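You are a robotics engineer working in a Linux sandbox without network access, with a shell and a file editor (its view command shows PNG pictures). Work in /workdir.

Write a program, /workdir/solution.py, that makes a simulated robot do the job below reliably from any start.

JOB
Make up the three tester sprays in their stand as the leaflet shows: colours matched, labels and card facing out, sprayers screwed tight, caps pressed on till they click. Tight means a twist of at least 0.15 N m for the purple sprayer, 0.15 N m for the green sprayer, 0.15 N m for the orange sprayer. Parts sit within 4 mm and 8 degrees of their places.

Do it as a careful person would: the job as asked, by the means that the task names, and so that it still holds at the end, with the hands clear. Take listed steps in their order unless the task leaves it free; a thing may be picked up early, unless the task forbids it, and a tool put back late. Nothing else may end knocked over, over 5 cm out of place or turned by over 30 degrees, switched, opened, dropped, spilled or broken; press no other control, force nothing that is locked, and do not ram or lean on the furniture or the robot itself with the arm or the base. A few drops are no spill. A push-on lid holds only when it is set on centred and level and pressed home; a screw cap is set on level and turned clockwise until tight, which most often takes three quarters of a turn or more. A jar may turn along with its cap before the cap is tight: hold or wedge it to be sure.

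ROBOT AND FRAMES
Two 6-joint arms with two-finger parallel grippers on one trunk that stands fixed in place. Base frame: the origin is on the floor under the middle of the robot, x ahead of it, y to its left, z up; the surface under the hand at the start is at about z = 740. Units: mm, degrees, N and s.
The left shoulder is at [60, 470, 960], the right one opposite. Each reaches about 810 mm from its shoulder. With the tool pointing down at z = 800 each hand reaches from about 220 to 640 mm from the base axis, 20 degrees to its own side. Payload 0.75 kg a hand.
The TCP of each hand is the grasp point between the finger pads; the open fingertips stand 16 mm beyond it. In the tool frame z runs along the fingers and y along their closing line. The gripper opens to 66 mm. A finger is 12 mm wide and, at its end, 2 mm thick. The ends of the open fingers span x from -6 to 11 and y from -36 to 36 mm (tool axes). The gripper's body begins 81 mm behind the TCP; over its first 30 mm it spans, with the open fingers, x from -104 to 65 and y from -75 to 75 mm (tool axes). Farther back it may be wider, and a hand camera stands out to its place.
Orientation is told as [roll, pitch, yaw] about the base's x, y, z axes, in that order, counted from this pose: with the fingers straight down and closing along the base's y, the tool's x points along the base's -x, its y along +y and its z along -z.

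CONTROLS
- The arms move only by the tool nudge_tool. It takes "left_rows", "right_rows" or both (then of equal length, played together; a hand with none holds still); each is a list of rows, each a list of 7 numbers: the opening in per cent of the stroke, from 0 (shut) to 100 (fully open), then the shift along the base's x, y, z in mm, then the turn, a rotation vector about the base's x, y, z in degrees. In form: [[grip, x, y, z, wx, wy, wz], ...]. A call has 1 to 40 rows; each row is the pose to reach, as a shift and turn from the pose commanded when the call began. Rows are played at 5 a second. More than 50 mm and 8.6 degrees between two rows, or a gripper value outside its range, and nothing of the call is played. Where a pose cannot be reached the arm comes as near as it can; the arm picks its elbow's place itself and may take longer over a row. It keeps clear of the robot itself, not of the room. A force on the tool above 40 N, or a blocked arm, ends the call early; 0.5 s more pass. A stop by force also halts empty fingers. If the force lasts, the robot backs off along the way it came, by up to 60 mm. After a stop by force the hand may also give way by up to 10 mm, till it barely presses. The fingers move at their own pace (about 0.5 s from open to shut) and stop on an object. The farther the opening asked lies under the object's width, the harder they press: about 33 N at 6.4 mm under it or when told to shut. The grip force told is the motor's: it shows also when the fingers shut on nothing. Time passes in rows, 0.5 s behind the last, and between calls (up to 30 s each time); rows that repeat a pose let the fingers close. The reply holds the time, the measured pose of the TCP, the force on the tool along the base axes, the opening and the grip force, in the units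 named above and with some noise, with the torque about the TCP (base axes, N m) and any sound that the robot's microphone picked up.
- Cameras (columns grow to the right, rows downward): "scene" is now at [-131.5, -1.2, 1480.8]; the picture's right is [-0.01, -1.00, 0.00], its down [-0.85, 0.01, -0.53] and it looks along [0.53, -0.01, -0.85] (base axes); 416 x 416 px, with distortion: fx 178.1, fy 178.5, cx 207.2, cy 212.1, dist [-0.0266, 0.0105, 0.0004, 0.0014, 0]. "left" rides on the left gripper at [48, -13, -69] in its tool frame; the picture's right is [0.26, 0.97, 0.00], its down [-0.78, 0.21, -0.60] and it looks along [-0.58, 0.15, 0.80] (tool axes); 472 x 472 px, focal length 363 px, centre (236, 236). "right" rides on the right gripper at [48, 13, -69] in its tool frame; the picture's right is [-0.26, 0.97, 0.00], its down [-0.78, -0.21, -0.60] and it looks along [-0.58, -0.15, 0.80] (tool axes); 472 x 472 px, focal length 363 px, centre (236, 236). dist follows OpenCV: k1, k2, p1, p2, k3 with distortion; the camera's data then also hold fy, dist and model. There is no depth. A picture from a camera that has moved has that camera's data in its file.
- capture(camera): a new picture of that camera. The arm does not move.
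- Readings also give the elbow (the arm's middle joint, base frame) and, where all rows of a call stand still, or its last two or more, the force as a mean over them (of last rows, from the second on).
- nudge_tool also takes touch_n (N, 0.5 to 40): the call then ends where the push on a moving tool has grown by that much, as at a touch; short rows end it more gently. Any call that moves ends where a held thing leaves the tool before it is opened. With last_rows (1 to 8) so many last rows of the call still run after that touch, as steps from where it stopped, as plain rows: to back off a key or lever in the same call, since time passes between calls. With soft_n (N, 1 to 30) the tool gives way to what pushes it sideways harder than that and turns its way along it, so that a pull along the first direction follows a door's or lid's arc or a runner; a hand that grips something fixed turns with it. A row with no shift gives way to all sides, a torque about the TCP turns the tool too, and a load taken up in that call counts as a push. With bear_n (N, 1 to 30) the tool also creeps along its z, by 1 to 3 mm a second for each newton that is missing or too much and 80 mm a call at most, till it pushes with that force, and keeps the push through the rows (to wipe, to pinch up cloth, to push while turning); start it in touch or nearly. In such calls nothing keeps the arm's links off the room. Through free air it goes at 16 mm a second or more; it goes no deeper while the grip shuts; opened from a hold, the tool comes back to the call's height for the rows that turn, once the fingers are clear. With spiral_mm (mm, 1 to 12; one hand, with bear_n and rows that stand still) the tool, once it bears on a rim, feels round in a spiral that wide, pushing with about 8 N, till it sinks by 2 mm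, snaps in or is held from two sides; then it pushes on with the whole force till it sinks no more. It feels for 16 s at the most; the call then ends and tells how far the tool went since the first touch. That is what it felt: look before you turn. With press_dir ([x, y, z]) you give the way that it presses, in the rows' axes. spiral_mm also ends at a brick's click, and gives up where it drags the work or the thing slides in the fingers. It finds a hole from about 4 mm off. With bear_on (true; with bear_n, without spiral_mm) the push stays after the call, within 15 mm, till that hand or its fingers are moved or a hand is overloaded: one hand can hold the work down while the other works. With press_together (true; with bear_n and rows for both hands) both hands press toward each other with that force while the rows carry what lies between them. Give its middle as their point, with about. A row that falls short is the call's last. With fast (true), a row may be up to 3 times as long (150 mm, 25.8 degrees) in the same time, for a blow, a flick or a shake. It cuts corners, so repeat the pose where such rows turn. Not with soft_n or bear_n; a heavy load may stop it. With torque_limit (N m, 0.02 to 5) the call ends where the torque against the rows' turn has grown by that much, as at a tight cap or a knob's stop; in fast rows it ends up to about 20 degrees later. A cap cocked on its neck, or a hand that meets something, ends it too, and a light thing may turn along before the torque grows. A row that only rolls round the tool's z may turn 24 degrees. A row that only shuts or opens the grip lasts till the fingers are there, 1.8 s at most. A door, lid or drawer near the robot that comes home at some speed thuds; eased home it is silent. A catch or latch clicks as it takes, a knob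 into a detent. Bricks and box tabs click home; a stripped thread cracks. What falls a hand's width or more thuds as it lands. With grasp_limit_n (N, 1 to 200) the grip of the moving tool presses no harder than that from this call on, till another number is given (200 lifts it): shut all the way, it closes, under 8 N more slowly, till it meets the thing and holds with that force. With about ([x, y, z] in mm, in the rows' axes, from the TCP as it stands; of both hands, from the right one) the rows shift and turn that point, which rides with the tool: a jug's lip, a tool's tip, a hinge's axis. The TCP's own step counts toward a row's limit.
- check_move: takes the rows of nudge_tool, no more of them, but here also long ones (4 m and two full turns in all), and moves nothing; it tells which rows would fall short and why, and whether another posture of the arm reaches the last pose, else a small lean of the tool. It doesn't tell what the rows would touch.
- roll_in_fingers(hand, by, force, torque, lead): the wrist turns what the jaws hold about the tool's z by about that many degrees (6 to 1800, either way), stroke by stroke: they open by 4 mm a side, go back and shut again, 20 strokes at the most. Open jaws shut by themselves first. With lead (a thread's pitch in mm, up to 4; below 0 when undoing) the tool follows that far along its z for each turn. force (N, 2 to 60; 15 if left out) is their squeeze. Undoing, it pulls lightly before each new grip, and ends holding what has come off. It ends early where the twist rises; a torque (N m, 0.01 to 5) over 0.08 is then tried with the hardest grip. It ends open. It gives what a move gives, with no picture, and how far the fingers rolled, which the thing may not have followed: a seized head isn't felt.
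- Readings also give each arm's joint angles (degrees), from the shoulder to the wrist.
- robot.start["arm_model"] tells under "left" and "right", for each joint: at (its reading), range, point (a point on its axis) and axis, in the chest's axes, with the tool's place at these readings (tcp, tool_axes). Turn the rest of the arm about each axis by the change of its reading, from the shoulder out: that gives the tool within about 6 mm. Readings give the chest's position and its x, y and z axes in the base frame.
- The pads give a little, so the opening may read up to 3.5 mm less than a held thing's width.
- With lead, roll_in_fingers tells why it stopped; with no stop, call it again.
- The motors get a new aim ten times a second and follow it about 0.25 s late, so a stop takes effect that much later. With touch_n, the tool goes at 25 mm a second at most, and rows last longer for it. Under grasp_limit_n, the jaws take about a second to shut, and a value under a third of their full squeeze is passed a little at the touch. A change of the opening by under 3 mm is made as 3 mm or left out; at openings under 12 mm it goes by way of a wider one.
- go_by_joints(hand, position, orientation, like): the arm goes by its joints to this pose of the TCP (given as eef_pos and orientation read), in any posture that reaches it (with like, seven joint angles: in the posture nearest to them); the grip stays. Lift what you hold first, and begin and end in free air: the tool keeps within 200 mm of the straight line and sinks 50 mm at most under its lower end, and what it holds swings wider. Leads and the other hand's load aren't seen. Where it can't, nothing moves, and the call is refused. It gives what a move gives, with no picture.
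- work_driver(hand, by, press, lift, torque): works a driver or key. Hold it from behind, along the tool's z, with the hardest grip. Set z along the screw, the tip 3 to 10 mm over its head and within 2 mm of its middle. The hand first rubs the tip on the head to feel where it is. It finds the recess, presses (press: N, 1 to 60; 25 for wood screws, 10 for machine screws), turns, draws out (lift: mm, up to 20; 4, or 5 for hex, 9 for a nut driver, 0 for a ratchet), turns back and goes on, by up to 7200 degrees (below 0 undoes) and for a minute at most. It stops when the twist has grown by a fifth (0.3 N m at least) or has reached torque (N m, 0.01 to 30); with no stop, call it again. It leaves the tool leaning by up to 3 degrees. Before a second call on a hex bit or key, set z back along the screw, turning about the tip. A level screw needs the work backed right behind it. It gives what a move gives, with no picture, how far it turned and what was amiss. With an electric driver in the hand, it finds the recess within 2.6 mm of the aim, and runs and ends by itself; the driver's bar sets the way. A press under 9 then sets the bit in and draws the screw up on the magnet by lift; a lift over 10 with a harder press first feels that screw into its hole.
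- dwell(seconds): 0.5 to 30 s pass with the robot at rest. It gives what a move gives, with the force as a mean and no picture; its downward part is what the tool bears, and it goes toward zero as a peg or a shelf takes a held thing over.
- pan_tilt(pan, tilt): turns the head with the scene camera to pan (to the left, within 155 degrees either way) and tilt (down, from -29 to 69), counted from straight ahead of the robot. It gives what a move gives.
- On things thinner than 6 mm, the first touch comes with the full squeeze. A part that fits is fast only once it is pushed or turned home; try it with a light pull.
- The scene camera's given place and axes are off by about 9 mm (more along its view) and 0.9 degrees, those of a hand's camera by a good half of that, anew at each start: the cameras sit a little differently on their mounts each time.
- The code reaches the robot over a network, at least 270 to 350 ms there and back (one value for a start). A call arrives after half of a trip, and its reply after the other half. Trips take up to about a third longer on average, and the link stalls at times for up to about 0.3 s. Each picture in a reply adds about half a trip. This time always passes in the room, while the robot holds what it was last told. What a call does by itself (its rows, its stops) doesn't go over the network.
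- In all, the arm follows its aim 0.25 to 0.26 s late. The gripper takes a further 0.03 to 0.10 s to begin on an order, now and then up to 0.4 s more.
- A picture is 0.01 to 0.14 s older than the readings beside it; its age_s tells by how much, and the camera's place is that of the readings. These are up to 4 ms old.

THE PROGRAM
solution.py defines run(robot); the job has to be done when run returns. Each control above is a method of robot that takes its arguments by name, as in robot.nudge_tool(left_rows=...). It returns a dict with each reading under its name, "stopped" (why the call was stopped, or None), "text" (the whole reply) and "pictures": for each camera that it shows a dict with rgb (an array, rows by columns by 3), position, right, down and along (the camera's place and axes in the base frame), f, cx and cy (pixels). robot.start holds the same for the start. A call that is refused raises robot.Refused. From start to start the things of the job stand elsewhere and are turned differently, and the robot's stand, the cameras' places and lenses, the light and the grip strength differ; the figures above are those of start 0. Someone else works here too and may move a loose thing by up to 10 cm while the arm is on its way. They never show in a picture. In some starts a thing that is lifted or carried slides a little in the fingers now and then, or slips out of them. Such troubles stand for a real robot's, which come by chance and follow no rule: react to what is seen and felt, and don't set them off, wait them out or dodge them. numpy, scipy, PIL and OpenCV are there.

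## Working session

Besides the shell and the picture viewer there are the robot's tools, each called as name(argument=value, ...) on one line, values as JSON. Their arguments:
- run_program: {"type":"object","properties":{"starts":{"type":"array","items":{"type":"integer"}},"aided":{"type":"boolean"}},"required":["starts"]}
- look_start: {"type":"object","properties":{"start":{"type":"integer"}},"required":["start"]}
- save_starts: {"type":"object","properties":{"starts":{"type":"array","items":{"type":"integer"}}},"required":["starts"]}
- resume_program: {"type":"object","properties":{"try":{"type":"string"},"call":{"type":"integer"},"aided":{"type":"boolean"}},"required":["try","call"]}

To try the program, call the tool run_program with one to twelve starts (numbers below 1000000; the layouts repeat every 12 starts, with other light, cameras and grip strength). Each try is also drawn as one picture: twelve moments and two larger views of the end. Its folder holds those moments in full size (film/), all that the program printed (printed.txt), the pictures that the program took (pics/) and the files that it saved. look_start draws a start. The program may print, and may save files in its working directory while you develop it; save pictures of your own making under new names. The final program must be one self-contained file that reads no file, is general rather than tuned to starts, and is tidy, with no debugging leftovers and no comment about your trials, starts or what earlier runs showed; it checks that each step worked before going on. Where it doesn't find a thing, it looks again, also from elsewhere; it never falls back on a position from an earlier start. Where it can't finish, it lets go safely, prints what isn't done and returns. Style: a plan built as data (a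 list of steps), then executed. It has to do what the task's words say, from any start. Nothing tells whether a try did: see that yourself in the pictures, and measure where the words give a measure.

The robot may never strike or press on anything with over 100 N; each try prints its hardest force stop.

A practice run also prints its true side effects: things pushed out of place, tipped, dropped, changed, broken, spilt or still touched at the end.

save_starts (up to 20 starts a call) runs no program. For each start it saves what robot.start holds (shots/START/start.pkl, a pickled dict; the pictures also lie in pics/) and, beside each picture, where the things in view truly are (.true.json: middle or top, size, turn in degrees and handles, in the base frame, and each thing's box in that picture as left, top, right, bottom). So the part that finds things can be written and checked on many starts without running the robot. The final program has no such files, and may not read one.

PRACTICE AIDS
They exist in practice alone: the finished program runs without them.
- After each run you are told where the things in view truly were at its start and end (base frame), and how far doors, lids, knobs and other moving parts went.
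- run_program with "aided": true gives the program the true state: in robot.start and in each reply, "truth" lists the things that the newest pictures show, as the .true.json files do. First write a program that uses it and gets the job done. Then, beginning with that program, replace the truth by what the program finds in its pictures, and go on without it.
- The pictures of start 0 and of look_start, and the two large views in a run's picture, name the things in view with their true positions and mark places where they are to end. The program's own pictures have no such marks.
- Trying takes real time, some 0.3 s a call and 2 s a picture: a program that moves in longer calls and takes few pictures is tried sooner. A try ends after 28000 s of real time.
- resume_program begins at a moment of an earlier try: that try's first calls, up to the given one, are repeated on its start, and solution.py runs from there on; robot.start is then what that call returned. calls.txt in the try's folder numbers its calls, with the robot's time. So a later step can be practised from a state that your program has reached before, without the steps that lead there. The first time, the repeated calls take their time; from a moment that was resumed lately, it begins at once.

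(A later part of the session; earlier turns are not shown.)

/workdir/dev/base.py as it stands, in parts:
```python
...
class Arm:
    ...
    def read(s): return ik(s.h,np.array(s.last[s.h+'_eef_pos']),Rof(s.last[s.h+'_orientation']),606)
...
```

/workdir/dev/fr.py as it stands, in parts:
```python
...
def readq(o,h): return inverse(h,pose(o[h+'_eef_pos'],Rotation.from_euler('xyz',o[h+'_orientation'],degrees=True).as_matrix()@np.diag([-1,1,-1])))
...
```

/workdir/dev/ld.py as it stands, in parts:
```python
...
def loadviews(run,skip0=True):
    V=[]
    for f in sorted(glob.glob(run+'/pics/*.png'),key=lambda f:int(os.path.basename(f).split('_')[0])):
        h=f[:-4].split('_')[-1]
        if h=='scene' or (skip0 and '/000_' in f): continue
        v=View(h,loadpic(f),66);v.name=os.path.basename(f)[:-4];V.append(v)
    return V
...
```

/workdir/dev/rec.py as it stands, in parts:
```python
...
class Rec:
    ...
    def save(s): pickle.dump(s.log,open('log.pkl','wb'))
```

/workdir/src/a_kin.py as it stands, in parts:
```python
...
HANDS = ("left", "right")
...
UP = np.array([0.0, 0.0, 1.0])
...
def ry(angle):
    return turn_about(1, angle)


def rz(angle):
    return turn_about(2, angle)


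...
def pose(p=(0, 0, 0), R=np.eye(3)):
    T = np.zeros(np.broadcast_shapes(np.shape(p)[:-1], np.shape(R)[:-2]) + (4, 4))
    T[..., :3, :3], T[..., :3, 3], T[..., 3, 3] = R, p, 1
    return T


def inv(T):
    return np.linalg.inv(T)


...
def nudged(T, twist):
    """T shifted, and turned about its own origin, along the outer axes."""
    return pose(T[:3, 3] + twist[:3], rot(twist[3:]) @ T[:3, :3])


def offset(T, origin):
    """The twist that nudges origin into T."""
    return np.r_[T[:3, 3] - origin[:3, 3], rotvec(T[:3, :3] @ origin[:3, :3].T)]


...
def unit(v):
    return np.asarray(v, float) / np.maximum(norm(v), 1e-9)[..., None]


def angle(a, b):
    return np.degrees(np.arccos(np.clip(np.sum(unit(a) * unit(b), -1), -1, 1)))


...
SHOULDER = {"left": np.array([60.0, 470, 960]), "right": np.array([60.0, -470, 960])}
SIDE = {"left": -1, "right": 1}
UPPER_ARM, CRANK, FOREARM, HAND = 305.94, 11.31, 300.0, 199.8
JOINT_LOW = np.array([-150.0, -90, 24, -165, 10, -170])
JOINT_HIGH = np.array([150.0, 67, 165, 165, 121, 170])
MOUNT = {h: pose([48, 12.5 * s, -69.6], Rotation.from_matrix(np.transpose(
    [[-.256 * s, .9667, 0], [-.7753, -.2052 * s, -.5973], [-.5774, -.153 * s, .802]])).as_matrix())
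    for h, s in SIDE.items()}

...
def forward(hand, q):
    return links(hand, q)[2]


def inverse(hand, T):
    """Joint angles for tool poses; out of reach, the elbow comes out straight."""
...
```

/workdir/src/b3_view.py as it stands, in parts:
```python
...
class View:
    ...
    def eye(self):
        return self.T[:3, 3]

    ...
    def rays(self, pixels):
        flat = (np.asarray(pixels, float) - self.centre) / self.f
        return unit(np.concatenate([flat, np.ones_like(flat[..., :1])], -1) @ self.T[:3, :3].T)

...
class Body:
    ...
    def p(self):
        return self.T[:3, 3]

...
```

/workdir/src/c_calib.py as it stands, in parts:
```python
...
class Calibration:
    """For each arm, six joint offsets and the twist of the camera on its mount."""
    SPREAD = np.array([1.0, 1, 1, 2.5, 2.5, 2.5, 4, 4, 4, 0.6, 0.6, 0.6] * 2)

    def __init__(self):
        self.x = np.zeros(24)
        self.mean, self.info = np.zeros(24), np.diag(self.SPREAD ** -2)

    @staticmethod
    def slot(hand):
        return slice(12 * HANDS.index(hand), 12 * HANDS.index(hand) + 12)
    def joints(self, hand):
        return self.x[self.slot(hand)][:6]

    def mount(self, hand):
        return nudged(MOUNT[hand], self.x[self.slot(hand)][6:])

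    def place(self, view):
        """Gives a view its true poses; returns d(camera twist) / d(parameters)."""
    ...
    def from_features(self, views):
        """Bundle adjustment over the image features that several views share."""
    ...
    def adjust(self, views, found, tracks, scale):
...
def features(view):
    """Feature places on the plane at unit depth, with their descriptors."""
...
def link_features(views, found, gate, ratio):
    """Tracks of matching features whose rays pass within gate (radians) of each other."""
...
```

```bash
cd /workdir && cat > t.py <<'EOF'
__name__='x'
exec(open('/workdir/dev/fr.py').read())
def jq(o,h):
    a=o[h+'_joint angles'];s=SIDE[h];return np.array([s*a[0],a[1],a[3],s*a[4],a[5],s*a[6]])
for s in (12,17):
  L=pickle.load(open(f'/workdir/runs/007_start{s}/log.pkl','rb'))
  V=loadviews(f'/workdir/runs/007_start{s}');k=0
  for i,(n,kw,o,t) in enumerate(L):
    if n=='nudge_tool':last=o
    if n=='capture':
        v=V[k];k+=1;v.qc=v.q.copy();v.qe=readq(last,v.hand);v.qj=jq(last,v.hand);v.gap=last[v.hand+'_finger_gap']
  print('c-e',np.mean([v.qc-v.qe for v in V[:18]],0),np.std([v.qc-v.qe for v in V[:18]],0));print('j-e',np.mean([v.qj-v.qe for v in V[:18]],0),np.std([v.qj-v.qe for v in V[:18]],0));print('j-c',np.mean([v.qj-v.qc for v in V[:18]],0),np.std([v.qj-v.qc for v in V[:18]],0))
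  for v in V[19::2]: print(v.qe,v.qc-v.qe,v.qj-v.qe)
  V=V[:18];found=[features(v) for v in V]
  cal=Calibration();cal.from_features(V);tracks=link_features(V,found,.008,.85)
  for name,f in(('cam',lambda v:v.qc),('eef',lambda v:v.qe),('joint',lambda v:v.qj),('mean',lambda v:(v.qc+v.qe+v.qj)/3)):
    for v in V:v.q=f(v)
    c=Calibration();c.x=cal.x.copy();[c.place(v) for v in V];c.adjust(V,found,tracks,2.)
    errs=[]
    for t in tracks:
        T=np.array([V[i].T for i,_ in t]);p=np.array([found[i][0][k] for i,k in t]);r=unit(np.einsum('nij,nj->ni',T[:,:3,:3],np.c_[p,np.ones(len(p))]));A=np.eye(3)-r[:,:,None]*r[:,None]
        X=np.linalg.solve(A.sum(0),(A@T[:,:3,3:]).sum(0))[:,0]
        if len(t)>2:errs+=list(np.radians(angle(X-T[:,:3,3],r))*363)
    print(name,np.percentile(errs,[50,75]),c.x[:6],c.x[12:18])
EOF
python3 t.py
```

```text
c-e [-0.04  0.06 -0.08  0.08  0.09  0.05] [0.04 0.11 0.22 0.1  0.12 0.07]
j-e [ 0.    0.1  -0.11 -0.01  0.03  0.01] [0.03 0.04 0.07 0.05 0.07 0.07]
j-c [ 0.04  0.05 -0.03 -0.09 -0.06 -0.04] [0.04 0.11 0.19 0.07 0.1  0.08]
[ -3.19  42.59  61.72  -3.28 113.23 -12.64] [-0.02  0.17 -0.26  0.15  0.21  0.09] [-0.01  0.11 -0.22 -0.02  0.07 -0.06]
[ -3.22  42.6   61.65  -3.3  113.28 -12.66] [-0.02  0.21 -0.32  0.16  0.26  0.1 ] [ 0.02  0.2  -0.25 -0.    0.12 -0.04]
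[ -3.23  42.67  61.59  -3.31 113.27 -12.67] [-0.03  0.22 -0.32  0.15  0.26  0.09] [ 0.03  0.23 -0.29  0.01  0.13 -0.03]
[ -3.24  42.74  61.48  -3.34 113.41 -12.69] [-0.03  0.18 -0.3   0.19  0.24  0.1 ] [-0.06  0.16 -0.28  0.04  0.09 -0.01]
[ -3.27  42.88  61.28  -3.36 113.47 -12.73] [-0.03  0.1  -0.15  0.2   0.22  0.12] [-0.03  0.12 -0.08  0.06  0.13  0.03]
[ -3.27  42.94  61.16  -3.39 113.62 -12.73] [-0.02  0.11 -0.19  0.22  0.2   0.15] [-0.03  0.06 -0.06  0.09  0.08 -0.07]
[ -3.32  42.99  61.14  -3.36 113.19 -12.72] [ 0.01  0.07 -0.16  0.18  0.19  0.11] [ 0.02  0.11 -0.14 -0.04  0.01 -0.08]
cam [0.32 0.92] [-0.64  0.36  0.02  2.48  0.26  0.07] [-0.19  0.4  -0.21  1.25  0.16  0.26]
eef [0.53 1.16] [-0.94  0.29 -0.13  2.51  0.14  0.07] [-0.5   0.24 -0.09  1.3   0.39  0.21]
joint [0.43 1.04] [-0.87  0.24  0.07  2.55 -0.03 -0.03] [-0.52  0.19 -0.01  1.35  0.17  0.18]
mean [0.38 0.97] [-0.83  0.28  0.    2.52  0.13  0.03] [-0.4   0.25 -0.09  1.3   0.27  0.22]
c-e [ 0.02  0.06 -0.08  0.01  0.03  0.01] [0.03 0.17 0.29 0.06 0.15 0.06]
j-e [-0.    0.11 -0.13 -0.    0.04 -0.01] [0.04 0.07 0.11 0.06 0.08 0.06]
j-c [-0.02  0.05 -0.06 -0.02  0.01 -0.02] [0.03 0.14 0.22 0.04 0.11 0.06]
[ -3.14  42.18  62.33  -3.3  113.05 -12.91] [-0.01 -0.07  0.1   0.04  0.02  0.05] [ 0.04  0.12 -0.13 -0.    0.15  0.01]
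[ -3.16  42.4   61.97  -3.4  113.36 -12.87] [-0.01 -0.1   0.1   0.04 -0.03  0.  ] [-0.04  0.1  -0.17 -0.    0.04 -0.03]
[ -3.15  42.44  61.83  -3.5  113.44 -12.91] [-0.03 -0.11  0.16  0.07 -0.03  0.03] [-0.05  0.06 -0.13  0.    0.06  0.01]
[ -3.17  42.52  61.74  -3.49 113.15 -12.87] [-0.   -0.15  0.23  0.05 -0.07  0.01] [-0.03  0.08 -0.04 -0.01  0.05 -0.03]
[ -3.18  42.5   61.79  -3.49 113.11 -12.88] [-0.   -0.12  0.17  0.05 -0.02  0.01] [-0.02  0.1  -0.09 -0.01  0.09 -0.02]
[ -3.19  42.51  61.79  -3.5  113.1  -12.89] [-0.   -0.12  0.17  0.05 -0.    0.02] [-0.01  0.09 -0.09 -0.    0.1  -0.01]
[ -3.21  42.51  61.79  -3.51 113.1  -12.9 ] [-0.   -0.11  0.16  0.05  0.02  0.02] [ 0.01  0.09 -0.09  0.01  0.1  -0.1 ]
cam [0.32 0.87] [-1.11  0.13 -0.28  1.43 -0.85 -1.88] [-1.61  0.    0.04  2.72  2.23 -1.8 ]
eef [0.33 0.87] [-1.04 -0.03  0.3   1.48 -1.39 -1.89] [-1.54  0.11  0.05  2.69  2.09 -1.65]
joint [0.48 1.09] [-1.14  0.11 -0.39  1.52 -0.99 -1.79] [-1.79 -0.08  0.21  2.82  2.21 -1.84]
mean [0.34 0.86] [-1.1   0.14 -0.16  1.45 -1.09 -1.86] [-1.65  0.05  0.1   2.75  2.16 -1.75]
```

```bash
cd /workdir && cat > t.py <<'EOF'
__name__='x'
exec(open('/workdir/dev/fr.py').read())
from scipy.optimize import least_squares
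def jq(o,h):
    a=o[h+'_joint angles'];s=SIDE[h];return np.array([s*a[0],a[1],a[3],s*a[4],a[5],s*a[6]])
Q={h:[] for h in HANDS};P={h:[] for h in HANDS};C={h:[] for h in HANDS};ch=[]
for s in (12,14,17,21):
  L=pickle.load(open(f'/workdir/runs/007_start{s}/log.pkl','rb'))
  for n,kw,o,t in L:
    if n=='nudge_tool':
        last=o
        for h in HANDS:
            if h+'_rows' in kw: Q[h].append(jq(o,h));P[h].append(pose(o[h+'_eef_pos'],Rotation.from_euler('xyz',o[h+'_orientation'],degrees=True).as_matrix()@np.diag([-1,1,-1])))
    if n=='capture':
        h=kw['camera'];p=o['pictures'][h];C[h].append(inv(forward(h,readq(last,h)))@pose(p['position'],Rotation.from_matrix(np.transpose([p['right'],p['down'],p['along']])).as_matrix()))
  print(L[0][2]['arm_model']['right'] if s==12 else '')
for h in HANDS:
    def res(x):
        global UPPER_ARM,CRANK,FOREARM,HAND
        SHOULDER[h]=x[:3];UPPER_ARM,CRANK,FOREARM,HAND=x[3:7]
        F=forward(h,np.array(Q[h]))@pose([x[7],x[8],0]);return (F-np.array(P[h]))[:,:3,3].ravel()
    x0=np.r_[SHOULDER[h],305.94,11.31,300,199.8,0,0];print(h,res(x0).reshape(-1,3).mean(0),res(x0).std())
    r=least_squares(res,x0);print(r.x,r.fun.std(),np.sqrt(np.diag(np.linalg.inv(r.jac.T@r.jac)))*r.fun.std())
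    print('mount',np.mean([offset(c,MOUNT[h]) for c in C[h]],0))
EOF
python3 t.py
```

```text
{'at': [37.18, -6.62, 0.0, 88.29, 0.0, 99.46, 37.03], 'range': [[-175.0, 175.0], [-104.0, 70.0], [0.0, 0.0], [2.0, 178.0], [-175.0, 175.0], [-105.0, 126.0], [-175.0, 175.0]], 'point': [[60.0, -470.0, -48.0], [60.0, -470.0, 0.0], [60.0, -470.0, 0.0], [79.6, -455.2, 304.9], [237.2, -335.6, 333.8], [316.1, -275.8, 348.3], [314.4, -277.0, 243.6]], 'axis': [[0.0, 0.0, 1.0], [-0.6043, 0.7968, 0.0], [0.0, 0.0, 0.0], [-0.6043, 0.7968, 0.0], [0.7884, 0.5979, 0.1449], [-0.6043, 0.7968, 0.0001], [-0.0158, -0.0119, -0.9998]], 'slides': [False, False, False, False, False, False, False], 'tcp': [313.0, -278.2, 148.6], 'tool_axes': [[-0.9999, -0.0016, 0.015], [-0.0018, 0.9999, -0.0118], [-0.015, -0.0119, -0.9998]]}



left [ 0.33 -0.24 -0.19] 0.3854911047721762
[ 59.92 470.05 960.04 305.88  11.23 300.05 199.78  -0.09   0.01] 0.2649129549940036 [0.05 0.04 0.04 0.04 0.01 0.05 0.03 0.01 0.01]
mount [-0.21 -0.31  0.02  0.01  0.09  0.05]
right [ 0.38  0.14 -0.09] 0.3414113909983878
[  60.09 -469.95  959.93  305.87   11.23  299.91  199.71   -0.07   -0.01] 0.25200500483430527 [0.04 0.02 0.04 0.03 0.01 0.04 0.03 0.01 0.01]
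mount [-0.15  0.18 -0.11 -0.07  0.04  0.03]
```

```bash
cd /workdir && python3 - <<'EOF'
s=open('src/a_kin.py').read()
s=s.replace("305.94, 11.31, 300.0, 199.8","305.85, 11.23, 300.0, 199.75")
s=s.replace("""MOUNT = {h: pose([48, 12.5 * s, -69.6], Rotation.from_matrix(np.transpose(
    [[-.256 * s, .9667, 0], [-.7753, -.2052 * s, -.5973], [-.5774, -.153 * s, .802]])).as_matrix())
    for h, s in SIDE.items()}""","""MOUNT = {h: pose([47.82, 12.75 * s, -69.65], rz(14.83 * s) @ ry(-36.62) @ rz(90)) for h, s in SIDE.items()}""")
open('src/a_kin.py','w').write(s)
EOF
cat > t.py <<'EOF'
__name__='x'
exec(open('/workdir/dev/fr.py').read())
print(MOUNT['right'])
C={h:[] for h in HANDS}
for s in (12,14,17,21):
  L=pickle.load(open(f'/workdir/runs/007_start{s}/log.pkl','rb'))
  for n,kw,o,t in L:
    if n=='nudge_tool':last=o
    if n=='capture':
        h=kw['camera'];p=o['pictures'][h];C[h].append(inv(forward(h,readq(last,h)))@pose(p['position'],Rotation.from_matrix(np.transpose([p['right'],p['down'],p['along']])).as_matrix()))
for h in HANDS: print('mount',np.mean([offset(c,MOUNT[h]) for c in C[h]],0))
EOF
python3 t.py; ls runs/007_start12/pics | grep png | tr '\n' ' '; cat mont.py
```

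```text
[[ -0.26  -0.78  -0.58  47.82]
 [  0.97  -0.21  -0.15  12.75]
 [  0.    -0.6    0.8  -69.65]
 [  0.     0.     0.     1.  ]]
mount [-0.03 -0.06  0.07 -0.01  0.04  0.05]
mount [ 0.03 -0.07 -0.06 -0.05 -0.01  0.03]
000_left.png 000_right.png 000_scene.png 005_left.png 007_left.png 010_left.png 012_left.png 014_left.png 017_left.png 019_left.png 023_left.png 029_right.png 031_right.png 034_right.png 036_right.png 039_right.png 041_right.png 044_right.png 046_right.png 050_right.png 053_right.png 059_left.png 061_right.png 063_left.png 064_right.png 067_left.png 068_right.png 070_left.png 071_right.png 074_left.png 075_right.png 077_left.png 078_right.png 081_left.png 082_right.png import sys
from PIL import Image, ImageDraw
def mont(files,out='m.png',cols=3,size=600,rot=True):
    rows=(len(files)+cols-1)//cols
    im=Image.new('RGB',(cols*size,rows*size))
    for i,f in enumerate(files):
        a=Image.open(f).convert('RGB')
        if rot and 'scene' not in f and 'film' not in f: a=a.rotate(180)
        a=a.resize((size,size),Image.LANCZOS)
        ImageDraw.Draw(a).text((4,4),f.split('/')[-1],fill=(255,255,0))
        im.paste(a,((i%cols)*size,(i//cols)*size))
    im.save(out)
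if __name__=='__main__':
    mont(sys.argv[3:],cols=int(sys.argv[1]),size=int(sys.argv[2]))
```

```bash
cd /workdir && python3 - <<'EOF'
from PIL import Image
import numpy as np
fs=[f'runs/007_start12/pics/{n}_right.png' for n in('061','068','071','075')]+['runs/007_start17/pics/'+f for f in sorted(__import__('os').listdir('runs/007_start17/pics')) if f.endswith('left.png')][-7::3][:2]
im=Image.new('RGB',(3*620,2*620))
for i,f in enumerate(fs):
    a=np.array(Image.open(f).convert('RGB')).astype(float);a=(255*np.clip(a/200,0,1)**.55).astype(np.uint8)
    im.paste(Image.fromarray(a).rotate(180).resize((620,620),Image.LANCZOS),((i%3)*620,(i//3)*620))
im.save('m.png')
EOF
```

```text
(no output)
```

View /workdir/m.png

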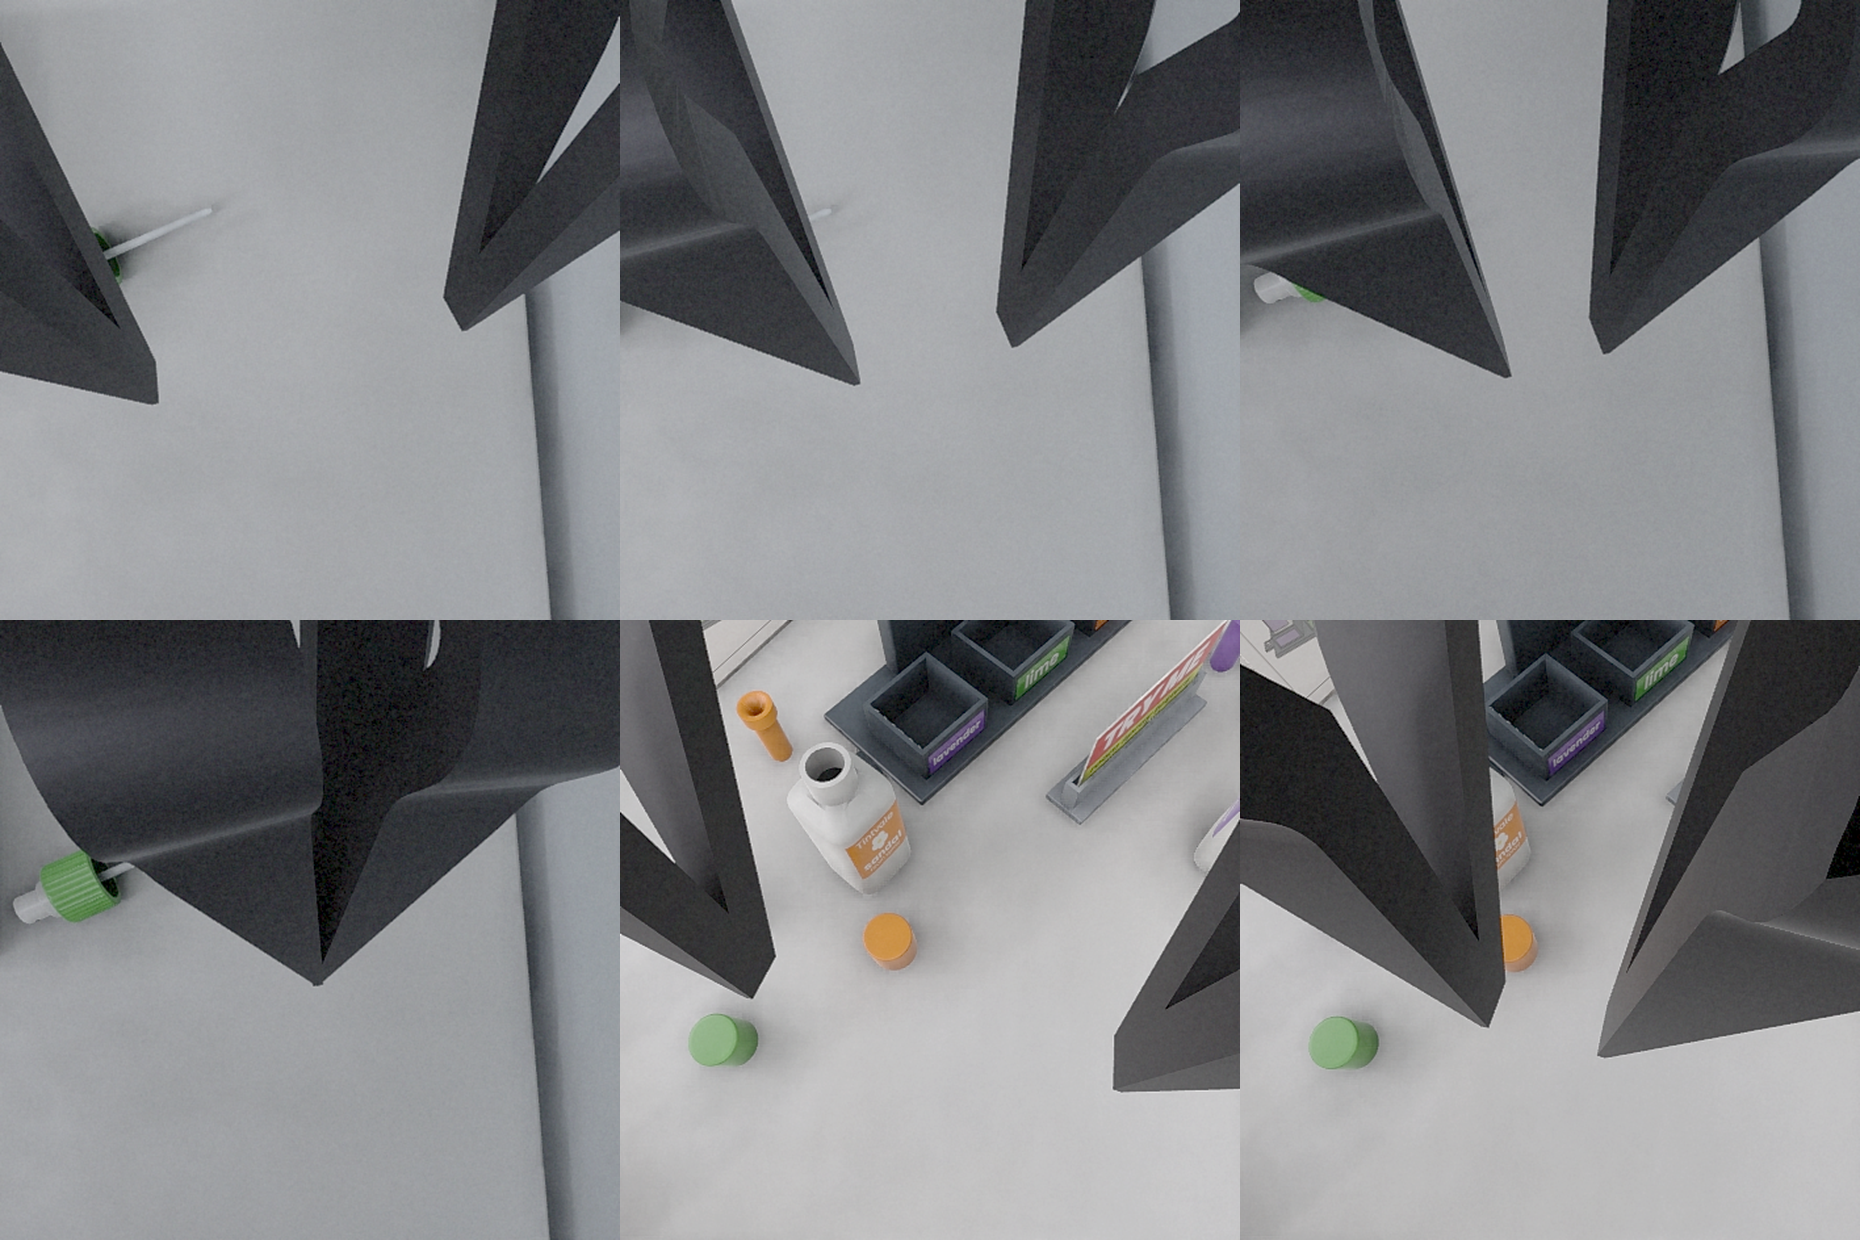

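```bash
cd /workdir && sed -i 's/2.5, 2.5, 2.5, 4, 4, 4, 0.6/2.5, 2.5, 2.5, 5, 5, 5, 0.6/' src/c_calib.py && cat >> dev/ld.py <<'EOF'
def readq(o,h): return inverse(h,pose(o[h+'_eef_pos'],Rotation.from_euler('xyz',o[h+'_orientation'],degrees=True).as_matrix()@np.diag([-1,1,-1])))
def loadrun(run):
    "views of a recorded run, with gap, truth and call number"
    L=pickle.load(open(run+'/log.pkl','rb'));V=loadviews(run);k=0;last=L[0][2]
    for i,(n,kw,o,t) in enumerate(L):
        if 'left_finger_gap' in o:last=o
        if n=='capture' and kw['camera']!='scene':
            v=V[k];k+=1;v.gap=last[v.hand+'_finger_gap'];v.truth=o.get('truth');v.call=i
    return L,V
EOF
cat > dev/fing.py <<'EOF'
exec(open('/workdir/dev/ld.py').read())
from scipy.optimize import least_squares
data={}
for s in(12,14,17,21):
    L,V=loadrun(f'/workdir/runs/007_start{s}');cal=Calibration();cal.from_features(V[:18]);print(s,cal.x[:12],cal.x[12:])
    for h in HANDS: data[s,h]=(cal.mount(h),[v for v in V[18:] if v.hand==h and v.gap>10],cal.joints(h))
M,vs,_=data[12,'right']
def tri(obs):
    A=np.zeros((3,3));b=np.zeros(3)
    for v,side,(x,y) in obs:
        v.T=M;r=v.rays(np.array([471.5-x*472/620,471.5-y*472/620]));e=v.eye-[0,side*v.gap/2,0];r=r*[1,side,1];e=e*[1,side,1]
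        P=np.eye(3)-np.outer(r,r);A+=P;b+=P@e
    return np.linalg.solve(A,b)
print([v.gap for v in vs])
print(tri([(vs[0],1,(155,362)),(vs[0],-1,(445,297)),(vs[3],-1,(350,318))]),tri([(vs[0],1,(157,402)),(vs[0],-1,(463,330)),(vs[3],-1,(366,353))]))
print(tri([(vs[3],1,(203,212)),(vs[3],-1,(503,160)),(vs[2],1,(133,225)),(vs[2],-1,(550,150))]),tri([(vs[0],1,(119,327)),(vs[0],-1,(481,252)),(vs[3],-1,(368,275))]))
pickle.dump({k:(m,[(v.rgb,v.gap) for v in vs],j) for k,(m,vs,j) in data.items()},open('/tmp/fing.pkl','wb'))
EOF
python3 dev/fing.py
```

```text
12 [-0.64  0.36  0.02  2.48  0.26  0.1  -2.13 -3.38  2.15 -0.47 -0.18  0.05] [-0.19  0.4  -0.21  1.25  0.16  0.26  8.92  2.23 -2.14  0.02 -0.06  0.02]
14 [-0.93 -0.29  0.56  0.19 -0.74 -0.12  7.   -4.78 -8.45  0.06  0.35  0.03] [-0.7  -0.38  1.24 -1.04  2.85 -3.82 -2.55  1.64 -3.07  0.09 -0.36 -0.25]
17 [-1.12  0.11 -0.25  1.43 -0.87 -1.89 -6.23  2.55  5.99 -0.16 -0.02 -0.12] [-1.61  0.    0.04  2.72  2.23 -1.79  5.45  0.25 -2.97 -0.01  0.23 -0.09]
21 [ 0.41  0.04 -0.   -2.46  0.22 -3.53 -5.31  3.85  3.8  -0.04  0.02 -0.23] [-0.64  0.16  0.29  0.43  2.6   1.5   1.44  1.82 -6.6  -0.34  0.64  0.07]
[66.0, 50.0, 33.0, 20.0, 40.0, 66.0]
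[-2.11  0.4  16.38] [ 6.91  1.05 17.55]
[ 19.63   6.11 -40.07] [ 1.49  1.87 -2.23]
```

```bash
cd /workdir && cat > dev/fing2.py <<'EOF'
exec(open('/workdir/dev/ld.py').read())
from scipy.optimize import least_squares
data=pickle.load(open('/tmp/fing.pkl','rb'));keys=list(data)
# A,B inner tip corners; A2 far end of the inner -x edge; C outer tip corner, C2 far end of the outer +x edge
f=np.array([-2.1,.3,16.4, 6.9,.3,16.4, -15,1.5, 7,1.5, 19,22.]);tw=np.zeros((8,6))
def lines(f):
    A,B=f[0:3],f[3:6];return [(A,B,.15,.85),(A,np.r_[f[6:8],-20],.03,1),(np.r_[f[8:10],f[5]],np.r_[f[10:12],-20],.04,.9)]
def proj(M,P): c=(P-M[:3,3])@M[:3,:3];return c[:,:2]/c[:,2:]*363.1+235.5
def pts(f,M,gap):
    out=[];d=[]
    for side in(-1,1):
        for k,(a,b,t0,t1) in enumerate(lines(f)):
            t=np.linspace(t0,t1,6 if k==0 else 14)[:,None];P=a+(b-a)*t;Q=P+(b-a)*.01
            g=lambda P:proj(M,P*[1,side,1]+[0,side*gap/2,0]);out.append(g(P));d.append(unit(g(Q)-g(P)))
    return np.concatenate(out),np.concatenate(d)[:,::-1]*[1,-1]
G={k:[np.sqrt(cv2.GaussianBlur(rgb.astype(np.float32).mean(2),(0,0),.7)/np.percentile(rgb,80)+.02)*1.6 for rgb,_ in data[k][1]] for k in keys}
for reach in(24,14,8,4,3,2):
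    obs=[]
    for i,k in enumerate(keys):
        M=nudged(data[k][0],tw[i])
        for g,(rgb,gap) in zip(G[k],data[k][1]):
            p,n=pts(f,M,gap);a=np.arange(-reach-1,reach+1.01,.25);grid=p[:,None]+a[:,None]*n[:,None]
            pr=ndimage.map_coordinates(g,[grid[...,1],grid[...,0]],order=1,mode='nearest');st=abs(pr[:,8:]-pr[:,:-8]);j=st.argmax(1)
            w=(st>.6*st.max(1,keepdims=True))*(abs(np.arange(st.shape[1])-j[:,None])<8)*st
            pos=(w*a[4:-4]).sum(1)/(w.sum(1)+1e-9)
            ok=(st.max(1)>.2)&((p>5)&(p<466)).all(1)
            obs.append((i,gap,p+pos[:,None]*n,n,ok))
    def res(x):
        f=x[:12];tw=x[12:].reshape(8,6);r=[]
        Ms=[nudged(data[k][0],t) for k,t in zip(keys,tw)]
        for i,gap,q,n,ok in obs: r.append((((pts(f,Ms[i],gap)[0]-q)*n).sum(1))[ok])
        for k,t in zip(keys,tw):
            sp=np.radians(t[5]);p=data[k][0][:3,3];r.append(np.r_[(t[:3]-sp*np.cross(UP,p))/[.5,.5,1.],t[3:5]/.1,t[5]/.6]*.5)
        return np.concatenate(r)
    s=least_squares(res,np.r_[f,tw.ravel()],loss='cauchy',f_scale=max(.4,reach/6),max_nfev=12);f=s.x[:12];tw=s.x[12:].reshape(8,6)
    print(reach,f,np.median(abs(s.fun)),np.percentile(abs(s.fun),90))
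for k,t in zip(keys,tw): print(k,t,'| spin removed',t[:3]-np.radians(t[5])*np.cross(UP,data[k][0][:3,3]))
EOF
time python3 dev/fing2.py
```

```text
24 [ -1.16  -0.01  16.63  10.43   0.03  16.66 -14.64   3.66   8.86   1.07  15.77  15.08] 0.16838643859358127 0.4565660056878932
14 [ -1.13  -0.04  15.07   8.39   0.1   15.24 -13.83   3.52   8.54   1.75  15.73  17.  ] 0.10299067535032702 0.2674422711453648
8 [   -1.33     0.03    14.97 -3464.43   -52.52   -47.97   -13.88     3.52    21.49    29.11    15.74    17.22] 0.08381441462437778 0.2213322514970532
4 [   43.98   -12.61   140.71 -3464.43   -52.52  -108.92   -14.02     3.57    33.79    55.44    15.61    17.72] 0.09224369363530016 0.24317826654100733
3 [   44.96   -12.25   140.39 -3464.43   -52.52  -113.84   -14.04     3.54    23.69    48.67    16.84    18.63] 0.18180595402163996 0.5679119185983775
2 [  770.42  -207.16  2111.17 -3471.58   -53.93  -270.59   -14.06     3.58    27.21    47.37    17.64    24.41] 0.13247301633092337 0.6148665224177648
(12, 'left') [-0.1   0.79 -0.15  0.03  0.02  0.58] | spin removed [-0.26  0.32 -0.15]
(12, 'right') [ 0.37 -0.04 -0.32 -0.02  0.    0.24] | spin removed [ 0.43 -0.28 -0.32]
(14, 'left') [-0.03  0.2  -1.02 -0.   -0.01  0.18] | spin removed [-0.09  0.03 -1.02]
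(14, 'right') [-0.44  0.07  1.28  0.03 -0.02  0.43] | spin removed [-0.33 -0.26  1.28]
(17, 'left') [ 0.29 -0.39  0.26 -0.02  0.04  0.09] | spin removed [ 0.27 -0.46  0.26]
(17, 'right') [-0.24  0.69 -0.09  0.06 -0.02 -0.04] | spin removed [-0.25  0.73 -0.09]
(21, 'left') [ 0.18  0.08 -0.07  0.    0.01  0.28] | spin removed [ 0.14 -0.12 -0.07]
(21, 'right') [ 0.11  1.02  1.11  0.02 -0.01  0.16] | spin removed [0.15 0.88 1.11]
real	1m5.987s
user	1m5.815s
sys	0m0.140s
```

```bash
cd /workdir && python3 - <<'EOF'
s=open('dev/fing2.py').read()
s=s.replace("f=np.array([-2.1,.3,16.4, 6.9,.3,16.4, -15,1.5, 7,1.5, 19,22.])","f=np.array([-1.13,.03,15.1,8.45,0,0,-13.83,3.52,0,1.75,15.73,17.])")
s=s.replace("A,B=f[0:3],f[3:6];return","A,B=f[0:3],np.r_[f[3],f[1:3]];return").replace("np.r_[f[8:10],f[5]]","np.r_[f[3],f[9],f[2]]").replace("(24,14,8,4,3,2)","(10,4,2)").replace("return np.concatenate(r)\n","return np.concatenate(r+[f[[4,5,8]]])\n")
open('dev/fing2.py','w').write(s)
EOF
time python3 dev/fing2.py
```

```text
10 [ -1.26   0.    15.17   8.55   0.    -0.   -13.7    3.44   0.     1.91  15.7   17.22] 0.12702848695823896 0.35785112509555894
4 [ -1.2   -0.01  15.38   8.56  -0.     0.   -13.85   3.5   -0.     1.98  15.73  17.44] 0.09691124679246887 0.2459642720788293
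2 [ -1.19  -0.02  15.36   8.56  -0.     0.   -13.86   3.5    0.     1.98  15.72  17.47] 0.10745723489286188 0.24449518704980672
(12, 'left') [-0.05  0.78  0.12 -0.02  0.01  0.56] | spin removed [-0.21  0.33  0.12]
(12, 'right') [ 0.35 -0.03 -0.06  0.04  0.03  0.25] | spin removed [ 0.42 -0.28 -0.06]
(14, 'left') [-0.02  0.21 -0.8  -0.04  0.01  0.17] | spin removed [-0.08  0.04 -0.8 ]
(14, 'right') [-0.5   0.28  1.75  0.11 -0.    0.6 ] | spin removed [-0.34 -0.19  1.75]
(17, 'left') [ 0.28 -0.63 -0.32 -0.15 -0.15 -0.02] | spin removed [ 0.28 -0.61 -0.32]
(17, 'right') [-0.36  1.04  0.18  0.24  0.05  0.14] | spin removed [-0.33  0.91  0.18]
(21, 'left') [ 0.17 -0.05 -0.17 -0.08 -0.02  0.2 ] | spin removed [ 0.13 -0.21 -0.17]
(21, 'right') [ 0.07  1.23  1.52  0.16 -0.04  0.27] | spin removed [0.14 1.   1.52]
real	0m29.302s
user	0m29.113s
sys	0m0.160s
```

```bash
cd /workdir
cat dev/fitdim.py dev/fitdim2.py dev/ortho.py | cut -c1-260; python3 -c "
import pickle
d=pickle.load(open('/workdir/dev/dim.pkl','rb'));print(type(d),len(d));print({k:round(float(v),1) for k,v in d[0].items()})"
```

```text
exec(open('dev/ortho.py').read());exec(open('dev/shapes.py').read())
V+=loadviews('runs/004_start0')[:56:4]
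for v in V:c.place(v)
SHAPES=S=shapes(DIM);o=np.array([-1.5,2,-1.7])
TR=truth(0);B={}
def add(k,p,R=np.eye(3)): B[k]=Body(k,None,pose(np.array(p)+o,R),S[k])
add('stand',(552.5,-60,740));add('foot',(450,-60,740));add('low',(551,-249.5,740));add('high',(551,-324.5,740));add('card',(450,-60,745),ry(-2))
for i,(a,b) in enumerate(zip(COLOURS,('lavender','lime','sandal'))):
    t=TR[b+' tester bottle'];add(('bottle',i),(*t['centre'][:2],740),rz(t['yaw']+90))
    add(('cartridge',i),(*TR[a+' scent cartridge']['centre'][:2],740));add(('cap',i),(*TR[a+' spray cap']['centre'][:2],740))
    t=TR[a+' sprayer'];R=rz(t['yaw'])@ry(90);add(('sprayer',i),np.array(t['centre'])+R[:,2]*4.5-[0,0,.5],R)
if __name__=='__main__':
    bs=list(B.values())
    sheet([[draw(N[n],bs) for n in r] for r in(['137_right','113_right'],['033_left','156_right'])])
exec(open('dev/fitdim.py').read().split("if __name__")[0])
DIM.update(lrx=86,lry=17,hrx=88,hry=22,po=26,pi=23,bly=18,blz0=23,blz1=61,gz=22,lz0=7,lz1=25,ly=23,wx1=58,dz0=26,gx=5,fx=15)
if os.path.exists('dev/dim.pkl'): DIM.update(pickle.load(open('dev/dim.pkl','rb'))[0]); [setattr(B[k],'T',T) for k,T in pickle.load(open('dev/dim.pkl','rb'))[1].items()]
fixed=['tz','cz1','nz1','kz','bz0','bz1','nz0','swy0','dz1']
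free=[k for k in DIM if k not in fixed];keys=list(B);nb=len(keys);D0=dict(DIM)
cal=pickle.load(open('dev/cal0.pkl','rb'));c.mean=cal[0].copy();c.info=cal[1]*.3
for it,reach in enumerate([6,5,4,3,3,2,2,2,2]):
    S=shapes(DIM)
    for k in keys:B[k].shape=S[k]
    SP=[shapes({**DIM,k:DIM[k]+1e-3}) for k in free]
    n=24+6*nb+len(free);H=np.zeros((n,n));g=np.zeros(n);stat={}
    for v in V:
        Jv=c.place(v)
        for i,k in enumerate(keys):
            b=B[k];e=Edges(b,v,list(B.values()))
            if e.shown.sum()<8: continue
            e.match(reach);m,sl=e.misses();w=e.trust*robust(m,reach*.6)
            J=np.zeros((len(m),n));J[:,:24]=-e.twist_rows(sl,v.eye)@Jv;J[:,24+6*i:30+6*i]=e.twist_rows(sl,b.p)
            eye=carry(inv(b.T),v.eye);base=b.shape.outline(eye)
            for j,sp in enumerate(SP):
                if len(sp[k].edges)!=len(b.shape.edges) or (sp[k].limbs==b.shape.limbs and np.array_equal(sp[k].edges,b.shape.edges)): continue
                o2=sp[k].outline(eye)
                if len(o2)==len(base): J[:,24+6*nb+j]=np.sum(((o2-base)[e.shown,:3]@b.T[:3,:3].T)*sl,1)/1e-3
            H+=J.T@(J*w[:,None]);g+=J.T@(w*m);stat.setdefault(k,[]).extend(abs(m[e.trust>.5]))
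    H[:24,:24]+=c.info;g[:24]+=c.info@(c.x-c.mean)
    for i,k in enumerate(keys):
        sl=slice(24+6*i,30+6*i);b=B[k];H[sl,sl]+=np.eye(6)*.01
        if k[0] not in('sprayer',) and k!='card':
            t=rotvec(along(b.axis));H[27+6*i,27+6*i]+=1e5;H[28+6*i,28+6*i]+=1e5;g[27+6*i:29+6*i]+=1e5*t[:2]
            if k[0] not in('bottle','cap','cartridge'): H[26+6*i,26+6*i]+=1e4;g[26+6*i]+=1e4*(b.p[2]-np.mean([B[q].p[2] for q in keys if q[0] in('cap','cartridge')]))
        if k[0] in('sprayer','cap','cartridge'): H[27+6*i:30+6*i,27+6*i:30+6*i]+=1e3*np.outer(b.axis,b.axis)
    d=np.arange(24+6*nb,n);H[d,d]+=1;g[d]+=np.array([DIM[k]-D0[k] for k in free])*.3
    x=-np.linalg.solve(H,g);c.x+=x[:24]
    for i,k in enumerate(keys): B[k].T=nudged(B[k].T,x[24+6*i:30+6*i])
    for j,k in enumerate(free): DIM[k]+=x[24+6*nb+j]
sd=np.sqrt(np.diag(np.linalg.inv(H)))[24+6*nb:]
print(' '.join(f'{k}={DIM[k]:.2f}'+('?' if s>.25 else '') for k,s in zip(free,sd)));print(c.x-cal[0])
for k in keys: print(k,B[k].p,B[k].axis,round(heading(B[k].T[:3,0]),1),round(np.median(stat[k]),2),len(stat[k]))
pickle.dump((DIM,{k:B[k].T for k in keys},c.x),open('dev/dim.pkl','wb'))
bs=list(B.values())
sheet([[draw(N[n],bs) for n in r] for r in(['133_right','113_right'],['029_left','070_left'])])
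exec(open('dev/ld.py').read())
V=loadviews('runs/006_start0');c=Calibration();c.x=pickle.load(open('dev/cal0.pkl','rb'))[0]
for v in V:c.place(v)
N={v.name:v for v in V}
def ortho(v,o,a,b,na,nb,res=4,gain=None,grid=10):
    "image columns along a, rows along b from origin o"
    A,B=np.meshgrid((np.arange(int(na*res))+.5)/res,(np.arange(int(nb*res))+.5)/res)
    P=np.array(o)+A[...,None]*np.array(a)+B[...,None]*np.array(b)
    q=carry(inv(v.T),P.reshape(-1,3));uv=(q[:,:2]/q[:,2:]*v.f+v.centre).reshape(*A.shape,2).astype(np.float32)
    im=cv2.remap(v.rgb,uv[...,0],uv[...,1],cv2.INTER_CUBIC);im=(255*np.clip(im/170.,0,1)**(gain or .6)).astype(np.uint8).copy()
    ia,ib=np.argmax(np.abs(a)),np.argmax(np.abs(b))
    for k in range(0,na,grid):
        for j in range(0,nb,grid): cv2.circle(im,(int(k*res),int(j*res)),1,(255,255,0),-1)
        if k%(2*grid)==0: cv2.putText(im,str(int(o[ia]+k*a[ia])),(int(k*res),10),0,.38,(255,0,0))
    for j in range(grid,nb,grid): cv2.putText(im,str(int(o[ib]+j*b[ib])),(0,int(j*res)),0,.38,(255,0,0))
    return im
def sheet(rows,out='m.png'):
    W=max(sum(i.shape[1] for i in r) for r in rows);H=sum(max(i.shape[0] for i in r) for r in rows);M=np.zeros((H,W,3),np.uint8);y=0
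    for r in rows:
        x=0
        for i in r: M[y:y+i.shape[0],x:x+i.shape[1]]=i;x+=i.shape[1]
        y+=max(i.shape[0] for i in r)
    Image.fromarray(M).save(out)
def tri(*obs):
    A=np.zeros((3,3));b=np.zeros(3)
    for n,u,w in obs:
        v=N[n];d=unit(v.T[:3,:3]@np.r_[(np.array([u,w])-v.centre)/v.f,1]);M=np.eye(3)-np.outer(d,d);A+=M;b+=M@v.T[:3,3]
    return np.linalg.solve(A,b)
<class 'tuple'> 3
{'px0': -35.9, 'px1': 61.7, 'py': 115.0, 'pz': 2.2, 'tabx': 11.7, 'tabw': 12.1, 'taby': 137.1, 'tabz': 0.8, 'rivy': 127.2, 'rivr': 4.8, 'rivz': 4.9, 'po': 27.1, 'pi': 23.4, 'pt': 29.2, 'pitch': 75.1, 'wx0': 45.2, 'wx1': 57.6, 'wy': 59.4, 'wz': 82.2, 'sx0': 46.5, 'sx1': 56.7, 'sy': 55.2, 'sz': 100.9, 'sw': 2.7, 'swy': 2.0, 'ly': 23.4, 'lz0': 7.4, 'lz1': 24.8, 'fx': 14.1, 'fy': 58.1, 'fz': 0.8, 'gx': 4.9, 'gy': 55.5, 'gz': 23.0, 'gw': 2.5, 'lrx': 84.6, 'lry': 18.0, 'lrz': 21.2, 'lrr': 8.2, 'lrp': 59.9, 'hrx': 84.8, 'hry': 22.0, 'hrz': 59.4, 'hrr': 3.9, 'hrp': 60.0, 'bw': 21.0, 'br': 9.9, 'bz0': 4.0, 'bz1': 66.0, 'nr': 11.3, 'nz0': 75.0, 'nz1': 92.0, 'mr': 8.4, 'bly': 17.3, 'blz0': 25.9, 'blz1': 63.1, 'cr': 7.2, 'cf': 10.5, 'cz0': 35.9, 'cz1': 44.0, 'sr': 15.5, 'sz1': 23.5, 'si': 12.7, 'fr': 9.7, 'fz1': 29.8, 'hr': 7.0, 'hz1': 43.3, 'tr': 1.8, 'tz': -55.0, 'kr': 12.8, 'kz': 25.0, 'dy': 49.9, 'dz0': 27.3, 'dz1': 54.0}
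```

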